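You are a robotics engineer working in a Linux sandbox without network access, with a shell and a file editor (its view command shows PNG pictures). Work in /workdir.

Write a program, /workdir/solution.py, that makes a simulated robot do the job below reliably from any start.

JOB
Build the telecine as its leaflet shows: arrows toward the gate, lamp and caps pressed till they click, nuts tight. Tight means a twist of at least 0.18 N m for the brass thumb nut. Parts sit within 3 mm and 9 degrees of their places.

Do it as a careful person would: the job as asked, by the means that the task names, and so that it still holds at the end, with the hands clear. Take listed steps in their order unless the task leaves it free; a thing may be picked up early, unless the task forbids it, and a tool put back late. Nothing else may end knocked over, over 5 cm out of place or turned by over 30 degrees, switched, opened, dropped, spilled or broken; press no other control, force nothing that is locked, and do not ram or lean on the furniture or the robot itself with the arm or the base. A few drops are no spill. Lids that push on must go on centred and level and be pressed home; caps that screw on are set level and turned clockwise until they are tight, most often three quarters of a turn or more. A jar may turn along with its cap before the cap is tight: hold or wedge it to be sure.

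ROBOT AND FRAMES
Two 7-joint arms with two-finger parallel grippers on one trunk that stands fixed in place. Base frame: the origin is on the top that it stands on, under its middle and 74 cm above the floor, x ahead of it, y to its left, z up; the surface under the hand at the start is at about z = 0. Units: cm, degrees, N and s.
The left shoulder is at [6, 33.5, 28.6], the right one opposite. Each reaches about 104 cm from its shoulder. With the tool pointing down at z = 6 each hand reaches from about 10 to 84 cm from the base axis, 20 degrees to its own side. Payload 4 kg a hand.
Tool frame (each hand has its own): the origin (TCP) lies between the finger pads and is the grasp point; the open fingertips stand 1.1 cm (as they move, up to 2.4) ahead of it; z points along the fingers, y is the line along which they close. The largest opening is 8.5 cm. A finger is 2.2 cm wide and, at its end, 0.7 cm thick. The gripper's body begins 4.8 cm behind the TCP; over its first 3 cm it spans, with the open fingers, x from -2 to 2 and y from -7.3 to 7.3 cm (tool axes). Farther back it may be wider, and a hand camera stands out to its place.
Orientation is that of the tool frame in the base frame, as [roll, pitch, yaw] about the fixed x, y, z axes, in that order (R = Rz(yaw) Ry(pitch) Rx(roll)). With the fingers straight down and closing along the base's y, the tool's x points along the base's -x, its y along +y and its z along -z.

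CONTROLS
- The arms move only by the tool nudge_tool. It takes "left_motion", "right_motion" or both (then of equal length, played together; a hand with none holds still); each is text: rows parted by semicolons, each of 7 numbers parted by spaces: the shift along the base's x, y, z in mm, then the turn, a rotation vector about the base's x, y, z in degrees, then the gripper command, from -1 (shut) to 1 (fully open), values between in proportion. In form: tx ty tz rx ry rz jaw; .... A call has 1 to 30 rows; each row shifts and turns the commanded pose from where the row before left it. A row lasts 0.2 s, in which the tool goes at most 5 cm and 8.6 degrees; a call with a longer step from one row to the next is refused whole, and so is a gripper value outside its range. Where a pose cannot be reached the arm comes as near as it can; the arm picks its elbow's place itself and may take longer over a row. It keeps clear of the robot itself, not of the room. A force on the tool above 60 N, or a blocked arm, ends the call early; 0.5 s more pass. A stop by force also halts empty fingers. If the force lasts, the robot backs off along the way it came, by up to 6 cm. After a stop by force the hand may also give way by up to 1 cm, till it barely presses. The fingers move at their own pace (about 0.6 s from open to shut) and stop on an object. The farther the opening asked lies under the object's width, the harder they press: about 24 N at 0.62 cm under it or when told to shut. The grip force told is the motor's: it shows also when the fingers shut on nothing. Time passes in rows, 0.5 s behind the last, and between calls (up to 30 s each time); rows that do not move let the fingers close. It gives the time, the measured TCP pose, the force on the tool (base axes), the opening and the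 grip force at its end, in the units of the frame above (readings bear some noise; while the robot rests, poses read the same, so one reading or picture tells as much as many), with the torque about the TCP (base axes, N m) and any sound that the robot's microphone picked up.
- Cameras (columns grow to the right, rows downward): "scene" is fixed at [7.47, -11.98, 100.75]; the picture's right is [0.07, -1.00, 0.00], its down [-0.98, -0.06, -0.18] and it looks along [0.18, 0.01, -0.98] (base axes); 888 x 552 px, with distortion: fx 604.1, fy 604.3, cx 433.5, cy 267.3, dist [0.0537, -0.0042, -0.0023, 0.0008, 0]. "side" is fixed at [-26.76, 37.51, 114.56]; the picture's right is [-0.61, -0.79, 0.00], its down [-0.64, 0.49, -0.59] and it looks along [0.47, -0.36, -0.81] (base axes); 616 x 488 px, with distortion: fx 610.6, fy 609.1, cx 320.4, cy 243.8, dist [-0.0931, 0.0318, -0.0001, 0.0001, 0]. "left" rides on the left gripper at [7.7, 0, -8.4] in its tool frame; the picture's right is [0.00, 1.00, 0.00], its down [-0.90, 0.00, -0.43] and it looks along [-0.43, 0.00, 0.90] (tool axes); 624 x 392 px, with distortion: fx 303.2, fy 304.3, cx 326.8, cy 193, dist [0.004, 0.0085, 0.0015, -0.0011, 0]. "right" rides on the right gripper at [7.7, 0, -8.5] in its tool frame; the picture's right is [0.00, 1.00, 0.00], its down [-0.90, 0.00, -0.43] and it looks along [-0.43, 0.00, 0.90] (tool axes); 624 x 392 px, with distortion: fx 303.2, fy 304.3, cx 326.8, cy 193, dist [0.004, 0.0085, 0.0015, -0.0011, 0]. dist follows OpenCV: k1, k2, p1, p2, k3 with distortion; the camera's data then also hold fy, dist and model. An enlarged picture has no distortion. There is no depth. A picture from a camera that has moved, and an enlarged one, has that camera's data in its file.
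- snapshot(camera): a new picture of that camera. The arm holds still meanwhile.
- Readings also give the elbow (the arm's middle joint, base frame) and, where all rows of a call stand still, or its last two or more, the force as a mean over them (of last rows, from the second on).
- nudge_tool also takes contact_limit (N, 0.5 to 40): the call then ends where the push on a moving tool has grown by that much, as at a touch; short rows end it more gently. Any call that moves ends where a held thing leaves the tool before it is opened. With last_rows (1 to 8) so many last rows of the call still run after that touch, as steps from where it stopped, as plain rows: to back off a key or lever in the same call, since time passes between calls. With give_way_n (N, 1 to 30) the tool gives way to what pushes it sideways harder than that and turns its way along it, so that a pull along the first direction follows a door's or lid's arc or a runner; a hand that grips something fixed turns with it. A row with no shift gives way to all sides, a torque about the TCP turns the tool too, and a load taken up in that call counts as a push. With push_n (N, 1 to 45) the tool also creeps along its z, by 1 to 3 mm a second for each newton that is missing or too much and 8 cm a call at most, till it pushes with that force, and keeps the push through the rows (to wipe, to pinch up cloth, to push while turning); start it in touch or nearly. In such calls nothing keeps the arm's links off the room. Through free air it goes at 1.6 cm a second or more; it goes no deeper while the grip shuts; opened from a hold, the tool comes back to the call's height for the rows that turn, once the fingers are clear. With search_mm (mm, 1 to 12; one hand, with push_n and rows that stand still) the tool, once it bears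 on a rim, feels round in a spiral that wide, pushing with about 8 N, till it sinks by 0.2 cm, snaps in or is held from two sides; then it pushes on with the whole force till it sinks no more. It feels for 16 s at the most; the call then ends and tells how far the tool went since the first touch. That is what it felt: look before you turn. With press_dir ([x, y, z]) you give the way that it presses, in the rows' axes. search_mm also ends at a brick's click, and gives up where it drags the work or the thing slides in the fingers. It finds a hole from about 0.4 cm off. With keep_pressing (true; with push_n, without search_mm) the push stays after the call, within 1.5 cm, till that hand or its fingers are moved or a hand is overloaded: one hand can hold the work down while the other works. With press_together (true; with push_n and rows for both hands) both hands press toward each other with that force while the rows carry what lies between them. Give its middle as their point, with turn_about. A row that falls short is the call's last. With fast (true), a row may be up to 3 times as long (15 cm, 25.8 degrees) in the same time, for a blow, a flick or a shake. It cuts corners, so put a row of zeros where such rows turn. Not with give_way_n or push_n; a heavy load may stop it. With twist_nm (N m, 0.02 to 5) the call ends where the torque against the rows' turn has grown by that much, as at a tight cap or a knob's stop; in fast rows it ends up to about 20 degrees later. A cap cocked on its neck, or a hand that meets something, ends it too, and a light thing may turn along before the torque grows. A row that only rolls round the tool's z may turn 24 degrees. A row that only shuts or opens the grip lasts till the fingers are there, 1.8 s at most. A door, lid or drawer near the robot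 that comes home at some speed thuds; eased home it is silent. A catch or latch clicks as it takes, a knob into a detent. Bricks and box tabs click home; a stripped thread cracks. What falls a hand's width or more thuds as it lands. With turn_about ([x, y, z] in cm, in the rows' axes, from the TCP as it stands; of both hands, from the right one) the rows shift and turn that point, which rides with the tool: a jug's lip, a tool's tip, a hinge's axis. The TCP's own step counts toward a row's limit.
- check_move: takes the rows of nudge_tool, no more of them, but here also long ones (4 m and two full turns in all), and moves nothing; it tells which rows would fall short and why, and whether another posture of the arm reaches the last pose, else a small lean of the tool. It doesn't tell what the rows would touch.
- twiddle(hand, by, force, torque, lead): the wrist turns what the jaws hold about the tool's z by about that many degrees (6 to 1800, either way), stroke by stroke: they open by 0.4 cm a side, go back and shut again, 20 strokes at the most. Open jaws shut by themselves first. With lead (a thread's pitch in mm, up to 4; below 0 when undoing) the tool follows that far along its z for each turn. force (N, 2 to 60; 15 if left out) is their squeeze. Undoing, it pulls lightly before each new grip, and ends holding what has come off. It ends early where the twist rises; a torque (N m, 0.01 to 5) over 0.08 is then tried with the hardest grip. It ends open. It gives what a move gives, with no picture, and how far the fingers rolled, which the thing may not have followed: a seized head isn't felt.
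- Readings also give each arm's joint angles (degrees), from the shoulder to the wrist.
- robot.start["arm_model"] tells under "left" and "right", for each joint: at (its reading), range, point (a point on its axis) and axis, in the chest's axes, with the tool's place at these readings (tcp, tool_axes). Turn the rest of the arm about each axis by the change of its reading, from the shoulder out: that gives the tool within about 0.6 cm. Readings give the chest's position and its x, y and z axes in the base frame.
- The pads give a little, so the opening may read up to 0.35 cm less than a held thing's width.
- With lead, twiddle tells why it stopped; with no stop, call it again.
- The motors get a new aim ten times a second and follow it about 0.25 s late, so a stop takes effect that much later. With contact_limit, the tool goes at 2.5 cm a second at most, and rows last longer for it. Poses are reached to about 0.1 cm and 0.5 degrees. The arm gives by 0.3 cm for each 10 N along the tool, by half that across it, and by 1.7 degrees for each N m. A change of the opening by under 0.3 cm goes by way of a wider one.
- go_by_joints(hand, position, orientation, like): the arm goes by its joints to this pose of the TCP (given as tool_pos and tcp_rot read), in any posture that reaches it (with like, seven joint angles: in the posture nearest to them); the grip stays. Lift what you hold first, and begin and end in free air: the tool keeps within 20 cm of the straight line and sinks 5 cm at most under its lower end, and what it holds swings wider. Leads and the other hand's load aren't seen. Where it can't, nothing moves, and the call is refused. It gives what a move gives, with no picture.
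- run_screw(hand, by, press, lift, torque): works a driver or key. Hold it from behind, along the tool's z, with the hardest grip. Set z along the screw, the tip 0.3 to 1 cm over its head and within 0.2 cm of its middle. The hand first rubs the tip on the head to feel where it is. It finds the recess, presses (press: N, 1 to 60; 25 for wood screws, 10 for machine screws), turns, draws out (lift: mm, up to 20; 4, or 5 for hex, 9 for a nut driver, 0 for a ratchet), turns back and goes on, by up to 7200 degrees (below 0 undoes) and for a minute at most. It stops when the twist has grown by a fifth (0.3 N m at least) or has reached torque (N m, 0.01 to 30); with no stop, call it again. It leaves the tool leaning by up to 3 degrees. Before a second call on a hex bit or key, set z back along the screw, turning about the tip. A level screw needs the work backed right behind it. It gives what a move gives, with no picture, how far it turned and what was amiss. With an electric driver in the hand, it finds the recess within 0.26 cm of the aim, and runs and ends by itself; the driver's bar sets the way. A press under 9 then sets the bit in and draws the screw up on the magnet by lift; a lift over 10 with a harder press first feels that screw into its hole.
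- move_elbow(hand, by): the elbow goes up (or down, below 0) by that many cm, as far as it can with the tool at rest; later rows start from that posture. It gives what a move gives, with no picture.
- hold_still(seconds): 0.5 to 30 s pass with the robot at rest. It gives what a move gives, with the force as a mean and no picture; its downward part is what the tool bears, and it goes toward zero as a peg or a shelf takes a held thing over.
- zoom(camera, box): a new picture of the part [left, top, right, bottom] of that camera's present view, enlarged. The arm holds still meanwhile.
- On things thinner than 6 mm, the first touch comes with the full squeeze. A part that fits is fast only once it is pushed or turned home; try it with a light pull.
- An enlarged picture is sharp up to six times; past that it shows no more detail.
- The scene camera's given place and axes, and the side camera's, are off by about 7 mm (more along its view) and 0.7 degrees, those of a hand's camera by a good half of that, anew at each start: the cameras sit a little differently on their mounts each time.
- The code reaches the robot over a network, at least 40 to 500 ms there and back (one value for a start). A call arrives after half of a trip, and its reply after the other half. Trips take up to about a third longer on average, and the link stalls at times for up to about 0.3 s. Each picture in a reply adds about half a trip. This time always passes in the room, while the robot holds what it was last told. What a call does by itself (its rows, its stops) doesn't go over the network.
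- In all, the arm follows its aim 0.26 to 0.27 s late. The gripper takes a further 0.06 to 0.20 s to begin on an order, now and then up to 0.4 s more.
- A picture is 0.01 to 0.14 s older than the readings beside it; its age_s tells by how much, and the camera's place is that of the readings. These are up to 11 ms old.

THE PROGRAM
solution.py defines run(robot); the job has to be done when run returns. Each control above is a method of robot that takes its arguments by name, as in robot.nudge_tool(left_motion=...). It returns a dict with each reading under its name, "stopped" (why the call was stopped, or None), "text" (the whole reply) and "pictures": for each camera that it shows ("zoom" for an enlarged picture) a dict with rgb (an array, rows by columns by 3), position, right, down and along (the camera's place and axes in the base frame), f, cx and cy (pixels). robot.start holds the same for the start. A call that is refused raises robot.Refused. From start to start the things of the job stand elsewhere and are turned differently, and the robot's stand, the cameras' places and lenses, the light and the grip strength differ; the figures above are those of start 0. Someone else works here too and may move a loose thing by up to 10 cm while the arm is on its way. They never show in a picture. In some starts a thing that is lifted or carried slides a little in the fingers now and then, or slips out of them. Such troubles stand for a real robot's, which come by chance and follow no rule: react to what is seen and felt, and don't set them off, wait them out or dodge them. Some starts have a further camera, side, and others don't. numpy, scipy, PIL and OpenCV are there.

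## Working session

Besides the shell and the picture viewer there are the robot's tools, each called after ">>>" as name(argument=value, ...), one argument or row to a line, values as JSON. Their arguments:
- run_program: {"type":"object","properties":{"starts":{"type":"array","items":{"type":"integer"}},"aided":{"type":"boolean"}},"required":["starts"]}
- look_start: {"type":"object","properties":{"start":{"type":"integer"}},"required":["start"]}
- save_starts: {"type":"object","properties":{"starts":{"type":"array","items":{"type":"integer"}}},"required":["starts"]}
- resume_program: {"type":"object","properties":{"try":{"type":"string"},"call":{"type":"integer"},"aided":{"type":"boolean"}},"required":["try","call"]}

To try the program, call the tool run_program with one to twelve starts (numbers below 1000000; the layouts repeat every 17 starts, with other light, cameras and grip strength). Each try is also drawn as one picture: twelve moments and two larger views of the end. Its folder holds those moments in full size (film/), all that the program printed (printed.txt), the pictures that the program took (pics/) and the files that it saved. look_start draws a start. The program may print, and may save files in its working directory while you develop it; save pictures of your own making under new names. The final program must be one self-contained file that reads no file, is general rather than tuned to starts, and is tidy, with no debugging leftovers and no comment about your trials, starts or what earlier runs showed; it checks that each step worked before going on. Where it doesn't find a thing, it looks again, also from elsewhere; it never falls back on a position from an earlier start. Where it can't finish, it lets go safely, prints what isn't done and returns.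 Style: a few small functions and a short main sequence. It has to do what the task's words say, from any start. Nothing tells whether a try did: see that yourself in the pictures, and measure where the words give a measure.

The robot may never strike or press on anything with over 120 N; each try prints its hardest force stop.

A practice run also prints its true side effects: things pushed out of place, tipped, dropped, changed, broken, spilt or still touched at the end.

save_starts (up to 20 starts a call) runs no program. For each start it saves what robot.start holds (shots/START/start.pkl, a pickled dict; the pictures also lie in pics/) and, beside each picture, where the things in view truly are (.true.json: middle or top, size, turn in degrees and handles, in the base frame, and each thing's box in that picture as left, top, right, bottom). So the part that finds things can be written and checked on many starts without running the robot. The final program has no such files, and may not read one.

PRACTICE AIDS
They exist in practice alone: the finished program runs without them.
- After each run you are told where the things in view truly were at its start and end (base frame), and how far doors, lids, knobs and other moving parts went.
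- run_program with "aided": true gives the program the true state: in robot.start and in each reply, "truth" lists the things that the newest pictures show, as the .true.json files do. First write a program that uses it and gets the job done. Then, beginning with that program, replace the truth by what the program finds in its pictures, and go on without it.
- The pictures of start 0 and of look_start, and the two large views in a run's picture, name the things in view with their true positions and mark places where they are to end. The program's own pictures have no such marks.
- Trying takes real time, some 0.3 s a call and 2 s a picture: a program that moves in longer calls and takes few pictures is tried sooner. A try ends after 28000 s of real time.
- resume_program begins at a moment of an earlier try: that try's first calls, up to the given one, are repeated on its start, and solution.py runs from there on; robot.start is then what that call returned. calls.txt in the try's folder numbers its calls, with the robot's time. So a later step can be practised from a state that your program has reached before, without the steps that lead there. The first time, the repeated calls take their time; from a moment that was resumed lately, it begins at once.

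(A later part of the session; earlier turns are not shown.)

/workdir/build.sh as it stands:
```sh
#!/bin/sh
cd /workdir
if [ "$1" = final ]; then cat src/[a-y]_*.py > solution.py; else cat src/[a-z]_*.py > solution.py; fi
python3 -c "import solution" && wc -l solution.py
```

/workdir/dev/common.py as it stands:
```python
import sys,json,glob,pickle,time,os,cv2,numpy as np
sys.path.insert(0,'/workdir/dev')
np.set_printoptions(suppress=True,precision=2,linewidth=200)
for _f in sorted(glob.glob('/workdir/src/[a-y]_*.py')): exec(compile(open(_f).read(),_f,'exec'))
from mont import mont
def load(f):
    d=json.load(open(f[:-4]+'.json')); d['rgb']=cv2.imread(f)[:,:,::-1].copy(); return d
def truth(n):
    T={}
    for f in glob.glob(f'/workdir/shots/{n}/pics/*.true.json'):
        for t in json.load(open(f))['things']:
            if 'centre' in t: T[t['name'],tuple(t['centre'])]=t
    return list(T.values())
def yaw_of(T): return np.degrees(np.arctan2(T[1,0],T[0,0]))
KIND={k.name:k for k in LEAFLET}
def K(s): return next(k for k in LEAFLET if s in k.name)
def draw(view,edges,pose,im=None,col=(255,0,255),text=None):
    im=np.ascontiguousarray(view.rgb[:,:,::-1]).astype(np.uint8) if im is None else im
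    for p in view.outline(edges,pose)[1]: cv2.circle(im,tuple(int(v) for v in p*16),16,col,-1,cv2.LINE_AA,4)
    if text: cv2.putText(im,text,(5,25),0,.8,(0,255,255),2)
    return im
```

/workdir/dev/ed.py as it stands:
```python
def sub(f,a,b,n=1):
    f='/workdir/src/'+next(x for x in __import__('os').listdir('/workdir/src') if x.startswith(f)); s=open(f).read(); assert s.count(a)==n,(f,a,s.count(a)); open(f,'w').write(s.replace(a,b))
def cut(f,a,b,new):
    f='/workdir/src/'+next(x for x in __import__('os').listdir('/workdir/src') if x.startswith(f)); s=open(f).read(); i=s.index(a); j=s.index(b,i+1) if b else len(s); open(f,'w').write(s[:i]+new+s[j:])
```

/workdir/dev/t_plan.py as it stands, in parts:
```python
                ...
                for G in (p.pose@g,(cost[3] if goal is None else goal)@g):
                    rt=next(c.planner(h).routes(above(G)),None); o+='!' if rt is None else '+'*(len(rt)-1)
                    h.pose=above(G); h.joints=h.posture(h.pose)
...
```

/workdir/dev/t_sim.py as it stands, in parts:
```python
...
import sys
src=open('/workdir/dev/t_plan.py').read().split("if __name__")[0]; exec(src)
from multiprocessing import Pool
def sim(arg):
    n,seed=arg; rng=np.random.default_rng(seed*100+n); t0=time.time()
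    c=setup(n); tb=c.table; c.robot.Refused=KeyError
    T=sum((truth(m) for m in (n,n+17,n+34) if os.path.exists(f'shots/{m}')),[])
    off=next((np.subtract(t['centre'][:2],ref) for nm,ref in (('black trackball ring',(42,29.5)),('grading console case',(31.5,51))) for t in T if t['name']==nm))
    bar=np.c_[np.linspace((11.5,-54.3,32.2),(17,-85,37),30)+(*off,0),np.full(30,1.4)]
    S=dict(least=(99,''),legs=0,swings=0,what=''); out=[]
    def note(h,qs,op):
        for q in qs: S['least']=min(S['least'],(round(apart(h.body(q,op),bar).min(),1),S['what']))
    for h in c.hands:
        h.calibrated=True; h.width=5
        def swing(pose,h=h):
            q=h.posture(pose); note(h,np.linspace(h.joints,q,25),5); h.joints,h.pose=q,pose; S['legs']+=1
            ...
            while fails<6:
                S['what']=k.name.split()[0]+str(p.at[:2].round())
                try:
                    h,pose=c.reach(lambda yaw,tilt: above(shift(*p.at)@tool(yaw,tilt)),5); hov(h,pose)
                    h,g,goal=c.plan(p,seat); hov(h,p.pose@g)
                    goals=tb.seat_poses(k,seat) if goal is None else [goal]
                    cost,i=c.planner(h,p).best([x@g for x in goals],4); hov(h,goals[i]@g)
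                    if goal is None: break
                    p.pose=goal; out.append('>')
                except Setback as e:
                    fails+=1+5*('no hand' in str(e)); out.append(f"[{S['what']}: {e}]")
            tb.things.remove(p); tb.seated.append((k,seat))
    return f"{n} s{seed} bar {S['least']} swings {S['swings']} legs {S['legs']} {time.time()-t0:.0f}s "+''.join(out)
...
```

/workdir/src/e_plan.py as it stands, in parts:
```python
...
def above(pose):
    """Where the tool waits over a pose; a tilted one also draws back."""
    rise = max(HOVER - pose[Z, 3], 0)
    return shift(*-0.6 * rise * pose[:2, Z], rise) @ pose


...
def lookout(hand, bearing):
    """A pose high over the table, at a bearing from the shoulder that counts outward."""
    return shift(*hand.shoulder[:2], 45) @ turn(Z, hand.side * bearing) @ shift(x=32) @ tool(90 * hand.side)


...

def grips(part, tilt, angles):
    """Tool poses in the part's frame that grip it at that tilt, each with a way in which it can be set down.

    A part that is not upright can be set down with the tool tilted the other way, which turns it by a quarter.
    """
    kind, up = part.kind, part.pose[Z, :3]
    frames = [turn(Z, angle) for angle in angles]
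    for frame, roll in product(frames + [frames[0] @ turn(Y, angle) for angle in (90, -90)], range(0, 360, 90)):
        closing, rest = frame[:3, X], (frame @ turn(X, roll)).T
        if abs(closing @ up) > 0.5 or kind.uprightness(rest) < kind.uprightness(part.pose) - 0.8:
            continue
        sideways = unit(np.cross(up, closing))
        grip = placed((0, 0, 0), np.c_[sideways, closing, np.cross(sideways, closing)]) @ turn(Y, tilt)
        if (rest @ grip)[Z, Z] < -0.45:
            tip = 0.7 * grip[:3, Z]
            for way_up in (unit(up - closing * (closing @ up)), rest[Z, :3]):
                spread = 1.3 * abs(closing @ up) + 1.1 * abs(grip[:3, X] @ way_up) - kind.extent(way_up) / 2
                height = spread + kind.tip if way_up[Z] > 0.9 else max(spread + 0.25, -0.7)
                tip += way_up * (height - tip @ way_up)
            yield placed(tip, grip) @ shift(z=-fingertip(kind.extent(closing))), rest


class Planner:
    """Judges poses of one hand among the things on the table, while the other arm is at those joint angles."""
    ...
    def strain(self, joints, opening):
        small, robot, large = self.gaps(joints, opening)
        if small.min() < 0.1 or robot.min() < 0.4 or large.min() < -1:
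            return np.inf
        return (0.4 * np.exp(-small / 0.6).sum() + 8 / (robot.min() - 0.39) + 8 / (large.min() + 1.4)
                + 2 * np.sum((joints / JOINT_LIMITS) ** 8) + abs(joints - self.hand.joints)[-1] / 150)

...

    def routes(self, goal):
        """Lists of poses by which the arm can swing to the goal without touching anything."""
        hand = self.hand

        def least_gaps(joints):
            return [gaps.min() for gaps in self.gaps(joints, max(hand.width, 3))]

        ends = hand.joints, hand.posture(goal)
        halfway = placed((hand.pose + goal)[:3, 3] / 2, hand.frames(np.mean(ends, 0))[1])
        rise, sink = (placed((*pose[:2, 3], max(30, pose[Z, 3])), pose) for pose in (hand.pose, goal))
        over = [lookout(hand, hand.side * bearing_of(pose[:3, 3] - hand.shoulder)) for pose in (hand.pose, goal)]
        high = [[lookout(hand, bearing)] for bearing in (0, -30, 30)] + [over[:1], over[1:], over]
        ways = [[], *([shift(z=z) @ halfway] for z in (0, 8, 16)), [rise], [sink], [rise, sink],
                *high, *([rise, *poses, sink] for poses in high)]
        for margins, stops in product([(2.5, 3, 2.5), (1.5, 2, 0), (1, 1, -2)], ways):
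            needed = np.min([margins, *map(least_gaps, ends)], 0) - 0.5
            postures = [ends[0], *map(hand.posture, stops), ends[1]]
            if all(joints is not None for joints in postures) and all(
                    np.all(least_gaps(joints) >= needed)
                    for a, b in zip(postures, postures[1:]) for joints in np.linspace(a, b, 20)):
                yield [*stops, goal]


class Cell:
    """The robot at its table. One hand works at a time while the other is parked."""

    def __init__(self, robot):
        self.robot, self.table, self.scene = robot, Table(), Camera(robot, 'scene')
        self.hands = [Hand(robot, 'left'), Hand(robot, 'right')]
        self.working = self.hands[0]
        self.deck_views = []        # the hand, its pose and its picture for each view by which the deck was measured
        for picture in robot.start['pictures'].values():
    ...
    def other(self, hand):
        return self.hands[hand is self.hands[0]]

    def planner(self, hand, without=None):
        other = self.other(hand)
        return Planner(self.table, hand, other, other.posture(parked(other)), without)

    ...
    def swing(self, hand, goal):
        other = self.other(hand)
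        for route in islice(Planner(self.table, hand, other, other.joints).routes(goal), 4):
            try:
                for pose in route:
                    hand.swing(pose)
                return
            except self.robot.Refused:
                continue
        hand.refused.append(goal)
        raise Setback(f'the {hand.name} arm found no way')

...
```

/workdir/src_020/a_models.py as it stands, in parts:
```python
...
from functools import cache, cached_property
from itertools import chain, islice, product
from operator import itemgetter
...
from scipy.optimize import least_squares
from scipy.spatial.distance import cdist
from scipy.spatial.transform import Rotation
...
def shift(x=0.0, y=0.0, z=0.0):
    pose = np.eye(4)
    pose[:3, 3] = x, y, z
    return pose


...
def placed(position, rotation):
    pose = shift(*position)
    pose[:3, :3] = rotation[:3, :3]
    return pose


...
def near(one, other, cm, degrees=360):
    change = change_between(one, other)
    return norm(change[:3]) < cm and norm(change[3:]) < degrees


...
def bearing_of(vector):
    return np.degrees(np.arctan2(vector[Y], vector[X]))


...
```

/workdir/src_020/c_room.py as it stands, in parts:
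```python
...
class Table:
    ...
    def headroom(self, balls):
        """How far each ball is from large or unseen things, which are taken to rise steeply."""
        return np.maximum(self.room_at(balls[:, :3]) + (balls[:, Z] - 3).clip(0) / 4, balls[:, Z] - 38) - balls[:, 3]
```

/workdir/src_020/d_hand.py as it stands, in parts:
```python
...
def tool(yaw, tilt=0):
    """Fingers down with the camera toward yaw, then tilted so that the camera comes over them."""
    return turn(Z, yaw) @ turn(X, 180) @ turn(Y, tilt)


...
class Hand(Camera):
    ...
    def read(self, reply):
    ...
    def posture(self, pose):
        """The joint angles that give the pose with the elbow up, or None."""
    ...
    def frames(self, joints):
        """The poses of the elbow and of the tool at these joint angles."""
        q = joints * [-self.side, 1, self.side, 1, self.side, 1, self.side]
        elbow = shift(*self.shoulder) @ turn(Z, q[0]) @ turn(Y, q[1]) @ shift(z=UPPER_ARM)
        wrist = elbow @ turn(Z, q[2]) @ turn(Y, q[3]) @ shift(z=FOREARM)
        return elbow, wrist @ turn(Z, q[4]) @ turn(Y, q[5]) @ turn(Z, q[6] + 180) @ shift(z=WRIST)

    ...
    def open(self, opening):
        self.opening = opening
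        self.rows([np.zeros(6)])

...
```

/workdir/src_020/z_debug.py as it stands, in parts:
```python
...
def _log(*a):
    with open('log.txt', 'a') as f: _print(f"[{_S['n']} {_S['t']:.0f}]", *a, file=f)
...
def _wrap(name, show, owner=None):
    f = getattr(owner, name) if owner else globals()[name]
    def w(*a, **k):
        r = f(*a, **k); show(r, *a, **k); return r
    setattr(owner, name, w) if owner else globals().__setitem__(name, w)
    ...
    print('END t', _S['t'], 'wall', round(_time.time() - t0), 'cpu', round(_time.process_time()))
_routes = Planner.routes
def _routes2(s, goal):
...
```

```bash
cd /workdir && cat > dev/tmp.py <<'E'
exec(open('/workdir/dev/ed.py').read())
cut('e',"    def routes(self, goal):","class Cell:",'''    def route(self, goal, barred):
        """The poses by which the arm best swings to the goal, the first of them not a barred one; none if it can't."""
        def least_gaps(joints):
            return [gaps.min() for gaps in self.gaps(joints, max(hand.width, 3))]

        def toll(start, end):
            joints = np.linspace(postures[start], postures[end], 20)
            gaps = np.min(list(map(least_gaps, joints)), 0) + 0.5
            if any(gaps < needed) or start == 0 and any(near(stops[end], bad, 1, 3) for bad in barred):
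                return np.inf
            return 1 + np.ptp(joints, axis=0).max() / 400 + 5 * sum((wanted - gaps).clip(0))

        hand = self.hand
        stops = [hand.pose, goal, *(pose for pose in waypoints(hand, goal) if hand.posture(pose) is not None)]
        postures = [hand.joints, *map(hand.posture, stops[1:])]
        wanted, needed = np.minimum([(2.5, 3, 2.5), (1, 1, 0)], np.minimum(*map(least_gaps, postures[:2])))
        if toll(0, 1) < 2:
            return [goal]
        tolls = squareform([toll(*leg) for leg in combinations(range(len(stops)), 2)])
        _, onward = shortest_path(tolls, indices=1, return_predecessors=True)
        route, index = [], 0
        while (index := onward[index]) >= 0:
            route.append(stops[index])
        return route


''')
sub('e',"def grips(part,",'''def waypoints(hand, goal):
    """Poses by which a hand may get round what stands between it and the goal."""
    halfway = placed((hand.pose + goal)[:3, 3] / 2, hand.frames((hand.joints + hand.posture(goal)) / 2)[1])
    yield from (shift(z=rise) @ halfway for rise in (0, 8, 16))
    yield from (lookout(hand, bearing) for bearing in (0, -30, 30))
    for pose in (hand.pose, goal):
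        yield placed((*pose[:2, 3], 30), pose)
        yield shift(*pose[:2, 3], 43) @ tool(bearing_of(pose[:3, X]))
        yield lookout(hand, hand.side * bearing_of(pose[:3, 3] - hand.shoulder))


def grips(part,''')
cut('e',"        other = self.other(hand)\n        for route in","        hand.refused.append(goal)",'''        other, barred = self.other(hand), []
        while len(barred) < 4 and (route := Planner(self.table, hand, other, other.joints).route(goal, barred)):
            try:
                for pose in route:
                    hand.swing(pose)
                return
            except self.robot.Refused:
                barred.append(pose)
''')
sub('a',"from itertools import chain, islice, product","from itertools import chain, combinations, islice, product")
sub('a',"from scipy.spatial.distance import cdist","from scipy.sparse.csgraph import shortest_path\nfrom scipy.spatial.distance import cdist, squareform")
sub('c',"(balls[:, Z] - 3).clip(0) / 4","(balls[:, Z] - 3).clip(0, 12) / 4")
cut('z',"_routes = Planner.routes","",'''def _route(r, s, goal, barred):
    if len(r) != 1:
        Q = [s.hand.joints, *map(s.hand.posture, r or [goal])]
        lg = lambda q: np.array([g.min() for g in s.gaps(q, max(s.hand.width, 3))])
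        _log('  ROUTE', len(r), 'ends', lg(Q[0]), lg(Q[-1]), 'least', np.min([lg(q) for a, b in zip(Q, Q[1:]) for q in np.linspace(a, b, 20)], 0))
_wrap('route', _route, Planner)
''')
s=open('/workdir/dev/t_sim.py').read().replace("p.pose=goal; out.append('>')","p.pose=goal; out.append('>'); fails+=1"); open('/workdir/dev/t_sim.py','w').write(s)
s=open('/workdir/dev/t_plan.py').read().replace("rt=next(c.planner(h).routes(above(G)),None)","rt=c.planner(h).route(above(G),[]) or None"); open('/workdir/dev/t_plan.py','w').write(s)
E
python3 dev/tmp.py && ./build.sh && timeout 570 python3 dev/t_sim.py 0,2
```

```text
1492 solution.py
0 s0 bar ((15.7), 'blue[ 38. -41.]') swings 39 legs 46 17s 
1 s0 bar ((10.3), 'orange[ 39. -30.]') swings 39 legs 48 16s 
2 s0 bar ((11.5), 'orange[ 19. -39.]') swings 39 legs 51 17s 
3 s0 bar ((0.7), 'blue[  6. -44.]') swings 45 legs 63 23s >>
4 s0 bar ((1.9), 'orange[  9. -48.]') swings 42 legs 46 16s >
5 s0 bar ((5.8), 'orange[  9. -56.]') swings 51 legs 56 32s >>>>
6 s0 bar ((10.5), 'green[ 16. -18.]') swings 39 legs 52 15s 
7 s0 bar ((9.4), 'blue[ 40. -35.]') swings 39 legs 52 17s 
8 s0 bar ((10.1), 'orange[ 25. -34.]') swings 39 legs 48 17s 
9 s0 bar ((9.9), 'black[ 31. -33.]') swings 39 legs 52 19s 
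```

```bash
cd /workdir && sed -i "s/('grading console case',(31.5,51)))/('grading console case',(31.5,51)),('tripod pan bar',(23.1,-81.1)),('white trackball ring',(33,29.5)))/; s/S\['what'\]))\$/S['what']+h.name[0]+str(q.round())+str(h.frames(q)[1][:3,3].round())+'%.1f'%tb.headroom(h.body(q,op)[:-5]).min()))/" dev/t_sim.py && grep -n "def note" -A1 dev/t_sim.py && timeout 570 python3 dev/t_sim.py 0 3 4 10 11 12 13 14 15 16
```

```text
12:    def note(h,qs,op):
13-        for q in qs: S['least']=min(S['least'],(round(apart(h.body(q,op),bar).min(),1),S['what']+h.name[0]+str(q.round())+str(h.frames(q)[1][:3,3].round())+'%.1f'%tb.headroom(h.body(q,op)[:-5]).min()))
3 s0 bar ((0.7), 'blue[  6. -44.]r[-56.   5.   0. 142.  11.  51.  18.][  8. -45.  15.]0.6') swings 45 legs 63 26s >>
4 s0 bar ((1.9), 'orange[  9. -48.]r[-67.  34.   0. 142.  16.  24.   3.][  9. -49.   3.]1.8') swings 42 legs 46 19s >
10 s0 bar ((3.2), 'black[  7. -44.]r[-45.   4.   0. 143.  13.  51.  20.][ 10. -45.  15.]1.7') swings 42 legs 51 18s >
11 s0 bar ((11.3), 'green[ 18. -30.]l[ 74.  58.   0.  43.  -9.  84. -62.][ 19. -30.  15.]8.5') swings 39 legs 47 17s 
12 s0 bar ((8.9), 'orange[ 22. -86.]r[-85.  53.   0.  82. -26.  51. -66.][ 21. -86.   3.]8.9') swings 39 legs 39 9s 
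13 s0 bar ((10.3), 'black[ 34. -31.]r[  4.  31.   0. 137.  -0.  12. -21.][ 34. -31.   3.]4.6') swings 39 legs 48 13s 
14 s0 bar ((13.8), 'orange[ 37. -38.]r[-10.  33.   0. 131.  -0.  16.  85.][ 37. -38.   3.]4.0') swings 39 legs 59 23s 
15 s0 bar ((14.9), 'black[ 41. -44.]r[-17.  36.   0. 122.  -0.  23.  79.][ 41. -43.   3.]3.9') swings 39 legs 47 14s 
16 s0 bar ((10.5), 'green[ 40. -29.]r[  6.  33.   0. 127.  -0.  21.  99.][ 40. -29.   4.]8.7') swings 39 legs 52 14s 
```

```bash
cd /workdir && cat > dev/tmp.py <<'E'
exec(open('/workdir/dev/ed.py').read())
sub('e',"8 / (large.min() + 1.4)","12 * np.exp(-large.min() / 2)")
E
python3 dev/tmp.py && timeout 570 python3 dev/t_sim.py 0,2 | cut -c1-330
```

```text
0 s0 bar ((15.7), 'blue[ 38. -41.]r[-14.  33.   0. 128.  -0.  20. -13.][ 38. -41.   3.]5.3') swings 39 legs 45 15s 
1 s0 bar ((10.3), 'orange[ 39. -30.]r[  4.  34.   0. 129.  -0.  18.  69.][ 39. -31.   3.]7.7') swings 39 legs 48 17s 
2 s0 bar ((11.5), 'orange[ 19. -39.]r[-23.  -1.   0. 123.   1.  66. -14.][ 25. -42.  23.]3.6') swings 39 legs 51 15s 
3 s0 bar ((0.7), 'blue[  6. -44.]r[-56.   5.   0. 142.  11.  51.  18.][  8. -45.  15.]0.6') swings 45 legs 62 30s >>
4 s0 bar ((6.1), 'orange[  9. -48.]r[-65.   3.   0. 140.   8.  46.  29.][ 10. -49.  15.]6.1') swings 42 legs 51 18s >
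5 s0 bar ((5.8), 'orange[  9. -56.]r[-84.  12.   0. 129.  -7.  48. -28.][ 11. -57.  15.]7.0') swings 48 legs 53 29s >>>
6 s0 bar ((10.5), 'green[ 16. -18.]r[ 26. -10.   0. 102.  -0.  88. -40.][ 28. -22.  38.]14.3') swings 42 legs 56 21s >
7 s0 bar ((9.4), 'blue[ 40. -35.]r[ -3.  33.   0. 126.  -0.  21. 104.][ 40. -35.   4.]2.8') swings 39 legs 51 14s 
8 s0 bar ((10.1), 'orange[ 25. -34.]l[  74.   70.    0.   36.    0.   73. -138.][ 25. -34.   3.]4.2') swings 39 legs 48 17s 
9 s0 bar ((9.9), 'black[ 31. -33.]r[ -1.  30.   0. 143.  -0.   7.  70.][ 31. -33.   3.]6.1') swings 39 legs 53 16s 
10 s0 bar ((3.2), 'black[  7. -44.]r[-45.   4.   0. 143.  13.  51.  20.][ 10. -45.  15.]1.7') swings 45 legs 53 18s >>
11 s0 bar ((11.3), 'green[ 18. -30.]l[ 74.  58.   0.  43.  -9.  84. -62.][ 19. -30.  15.]8.5') swings 39 legs 47 23s 
12 s0 bar ((8.9), 'orange[ 22. -86.]r[-85.  53.   0.  82. -26.  51. -66.][ 21. -86.   3.]8.9') swings 39 legs 39 8s 
13 s0 bar ((10.3), 'black[ 34. -31.]r[  4.  31.   0. 137.  -0.  12.  54.][ 34. -31.   3.]6.5') swings 39 legs 48 14s 
14 s0 bar ((13.8), 'orange[ 37. -38.]r[-10.  33.   0. 131.  -0.  16.  85.][ 37. -38.   3.]4.0') swings 39 legs 60 20s 
15 s0 bar ((14.9), 'black[ 41. -44.]r[-17.  36.   0. 122.  -0.  23.  94.][ 41. -43.   3.]4.5') swings 39 legs 47 16s 
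16 s0 bar ((10.5), 'green[ 40. -29.]r[  6.  33.   0. 127.  -0.  21.  99.][ 40. -29.   4.]8.7') swings 39 legs 53 17s 
0 s2 bar ((3.9), 'orange[  5. -47.]r[-36.  12.   0. 140.  21.  54.  20.][  9. -47.  15.]0.1') swings 42 legs 49 23s >[steel[  2. -38.]: no hand reaches the place]>
1 s2 bar ((11.1), 'orange[ 29. -32.]r[ 11.  32.   0. 140.  24.  17.  21.][ 29. -32.   3.]6.0') swings 37 legs 42 22s [brass[  5. -37.]: no hand reaches the place][black[  7. -30.]: no hand can take the black roller cap]>
2 s2 bar ((4.2), 'white[  1. -47.]r[-34.  20.   0. 140.  25.  57.  13.][  7. -47.  15.]0.5') swings 49 legs 56 36s >>>[orange[  4. -41.]: the right arm found no way][orange[  4. -41.]: no hand can take the orange cleaning roller]>[white[  1. -47.]: the right arm found no way][white[  1. -47.]: no hand can take the white guide ro
3 s2 bar ((3.5), 'blue[  9. -47.]r[-40.   6.   0. 141.  17.  50.  27.][ 12. -47.  15.]2.1') swings 42 legs 65 28s >>[white[  1. -40.]: no hand reaches the place]
4 s2 bar ((1.0), 'steel[  0. -51.]r[-81.  -4.   0. 127.  -2.  66. -10.][ 10. -51.  23.]1.6') swings 48 legs 60 31s >>>
5 s2 bar ((1.1), 'white[  1. -63.]r[-88.  15.   0. 123.   0.  42.  69.][  7. -65.  15.]2.6') swings 42 legs 47 20s >
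6 s2 bar ((8.0), 'green[ 16. -18.]r[ 94. -21.   0.  96.   0. 105. -42.][  5. -18.  45.]12.9') swings 35 legs 53 38s [steel[  6. -29.]: no hand can take the steel sprocket][red[  1. -31.]: no hand can take the red film gate][blue[  2. -35.]: no hand reaches the place]>
7 s2 bar ((9.4), 'blue[ 40. -35.]r[ -3.  33.   0. 126.  -0.  21. 104.][ 40. -35.   4.]2.8') swings 42 legs 55 26s >
8 s2 bar ((5.5), 'white[  3. -30.]r[120. -31.   0. 104.   0. 107. -15.][  2. -26.  43.]7.3') swings 35 legs 46 27s [black[ 12. -34.]: no hand can take the black roller cap][white[  3. -30.]: no hand can take the white guide roller]
9 s2 bar ((6.8), 'white[ 18. -37.]r[-12.   0.   0. 143.   3.  47.  10.][ 19. -37.  15.]1.5') swings 48 legs 57 36s >>>
10 s2 bar ((3.5), 'black[  8. -47.]r[-41.   5.   0. 142.  17.  50.  28.][ 11. -47.  15.]1.4') swings 42 legs 53 33s >[green[  2. -35.]: no hand reaches the place]>
11 s2 bar ((9.3), 'white[ 13. -33.]r[ -0.  46.   0. 138.   0.  36.  -0.][ 14. -33.   3.]3.3') swings 42 legs 55 31s >
12 s2 bar ((5.3), 'black[  1. -96.]r[-88.  47.   0.  63.  -0.  70. 129.][  8. -93.  15.]4.6') swings 45 legs 45 30s >>
13 s2 bar ((9.7), 'white[ 14. -33.]r[  3.  46.   0. 137.   2.  38.  -0.][ 15. -33.   3.]1.6') swings 42 legs 54 32s >
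14 s2 bar ((9.2), 'white[ -2. -37.]r[ -3. -14.   0. 124.  11.  89.  -1.][ 16. -39.  30.]3.5') swings 40 legs 64 55s [steel[  9. -30.]: no hand can take the steel sprocket][orange[ -1. -31.]: the left arm found no way][orange[ -1. -31.]: no hand can take the orange cleaning roller]>>[white[ -2. -37.]: no hand can take the white g
15 s2 bar ((3.7), 'brass[36. 14.]r[-37.  11.   0. 143.  22.  53.  19.][  8. -46.  15.]0.9') swings 40 legs 53 31s [steel[  4. -46.]: no hand can take the steel sprocket]>
16 s2 bar ((10.5), 'green[ 40. -29.]r[  6.  33.   0. 127.  -0.  21.  99.][ 40. -29.   4.]8.7') swings 39 legs 50 20s 
```

```bash
cd /workdir && cat > dev/tmp.py <<'E'
exec(open('/workdir/dev/ed.py').read())
sub('e',"12 * np.exp(-large.min() / 2)","24 * np.exp(-large.min() / 1.3)")
E
python3 dev/tmp.py && timeout 570 python3 dev/t_sim.py 0 3 4 5 6 10 | cut -c1-330; timeout 400 python3 dev/t_sim.py 1 | cut -c1-330
```

```text
3 s0 bar ((4.3), 'green[ 19. -47.]r[-47.  -1.   0. 143.  -0.  38.  92.][ 19. -47.  15.]3.3') swings 45 legs 69 38s >>
4 s0 bar ((6.1), 'orange[  9. -48.]r[-65.   3.   0. 140.   8.  46.  29.][ 10. -49.  15.]6.1') swings 39 legs 47 21s 
5 s0 bar ((5.6), 'orange[  9. -56.]r[-75.  13.   0. 127.   5.  49.  19.][ 10. -57.  15.]6.8') swings 45 legs 49 28s >>
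6 s0 bar ((10.5), 'green[ 16. -18.]r[ 26. -10.   0. 102.  -0.  88. -40.][ 28. -22.  38.]14.3') swings 42 legs 56 37s >
10 s0 bar ((3.2), 'black[  7. -44.]r[-45.   4.   0. 143.  13.  51.  20.][ 10. -45.  15.]1.7') swings 42 legs 50 21s >
0 s1 bar ((14.5), 'blue[ 37. -46.]r[-22.  33.   0. 127.  -0.  20. 131.][ 37. -46.   4.]2.2') swings 39 legs 49 23s 
1 s1 bar ((9.5), 'orange[ 40. -34.]r[ -2.  34.   0. 126.  -0.  20.  79.][ 40. -34.   3.]3.9') swings 39 legs 56 23s 
2 s1 bar ((12.6), 'orange[ 15. -36.]r[-19.   2.   0. 121.   1.  73. -19.][ 24. -40.  24.]5.3') swings 42 legs 58 31s >
3 s1 bar ((6.4), 'blue[ 10. -39.]r[-39.   5.   0. 143.   4.  53.   6.][ 12. -40.  15.]4.2') swings 45 legs 61 24s >>
4 s1 bar ((5.5), 'orange[  5. -50.]r[-60.  11.   0. 136.  18.  52.  32.][  8. -51.  15.]3.8') swings 49 legs 65 42s >>>>[white[ 10. -36.]: no hand can take the white guide roller]
5 s1 bar ((1.7), 'orange[  4. -60.]r[-78.  17.   0. 122.  -9.  46. -43.][ 16. -62.  15.]2.6') swings 42 legs 53 23s >
6 s1 bar ((10.4), 'red[31. 27.]r[ 27. -10.   0. 102.   4.  92. -27.][ 26. -25.  38.]12.1') swings 39 legs 52 23s 
7 s1 bar ((10.0), 'blue[ 39. -36.]r[  2.  35.   0. 123.  16.  30.  37.][ 39. -36.   4.]1.3') swings 39 legs 48 17s 
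8 s1 bar ((10.7), 'orange[ 17. -32.]l[ 74.  55.   0.  48. -10.  76. -94.][ 19. -32.  15.]6.6') swings 39 legs 44 18s 
9 s1 bar ((11.5), 'black[ 33. -26.]r[ 15.  27.   0. 136.  -0.  17. -88.][ 33. -26.   5.]9.5') swings 39 legs 47 18s 
10 s1 bar ((7.6), 'black[ 11. -38.]r[-36.   4.   0. 143.   3.  53.   4.][ 13. -40.  15.]4.2') swings 48 legs 54 30s >>>
11 s1 bar ((10.2), 'green[ 23. -32.]l[  75.   65.    0.   48.    0.   67. -108.][ 23. -32.   4.]6.0') swings 39 legs 46 13s 
12 s1 bar ((14.4), 'blue[ 31. -97.]r[-69.  62.   0.  33.  -0.  85. 129.][ 31. -97.  15.]2.5') swings 42 legs 42 15s >
13 s1 bar ((9.5), 'black[ 43. -34.]r[ -1.  36.   0. 121.  -0.  23.  66.][ 43. -34.   3.]3.5') swings 39 legs 45 15s 
14 s1 bar ((13.7), 'orange[ 40. -40.]r[-11.  31.   0. 125.  -0.  24.  91.][ 40. -40.   5.]2.8') swings 37 legs 49 24s [black[  5. -27.]: no hand can take the black roller cap]
15 s1 bar ((14.2), 'black[ 37. -46.]r[-23.  34.   0. 127.  -0.  19.  90.][ 37. -46.   3.]2.0') swings 42 legs 54 28s >
16 s1 bar ((9.7), 'green[ 39. -34.]r[ -1.  32.   0. 128.  -0.  20.   1.][ 39. -34.   4.]2.6') swings 42 legs 55 20s >
```

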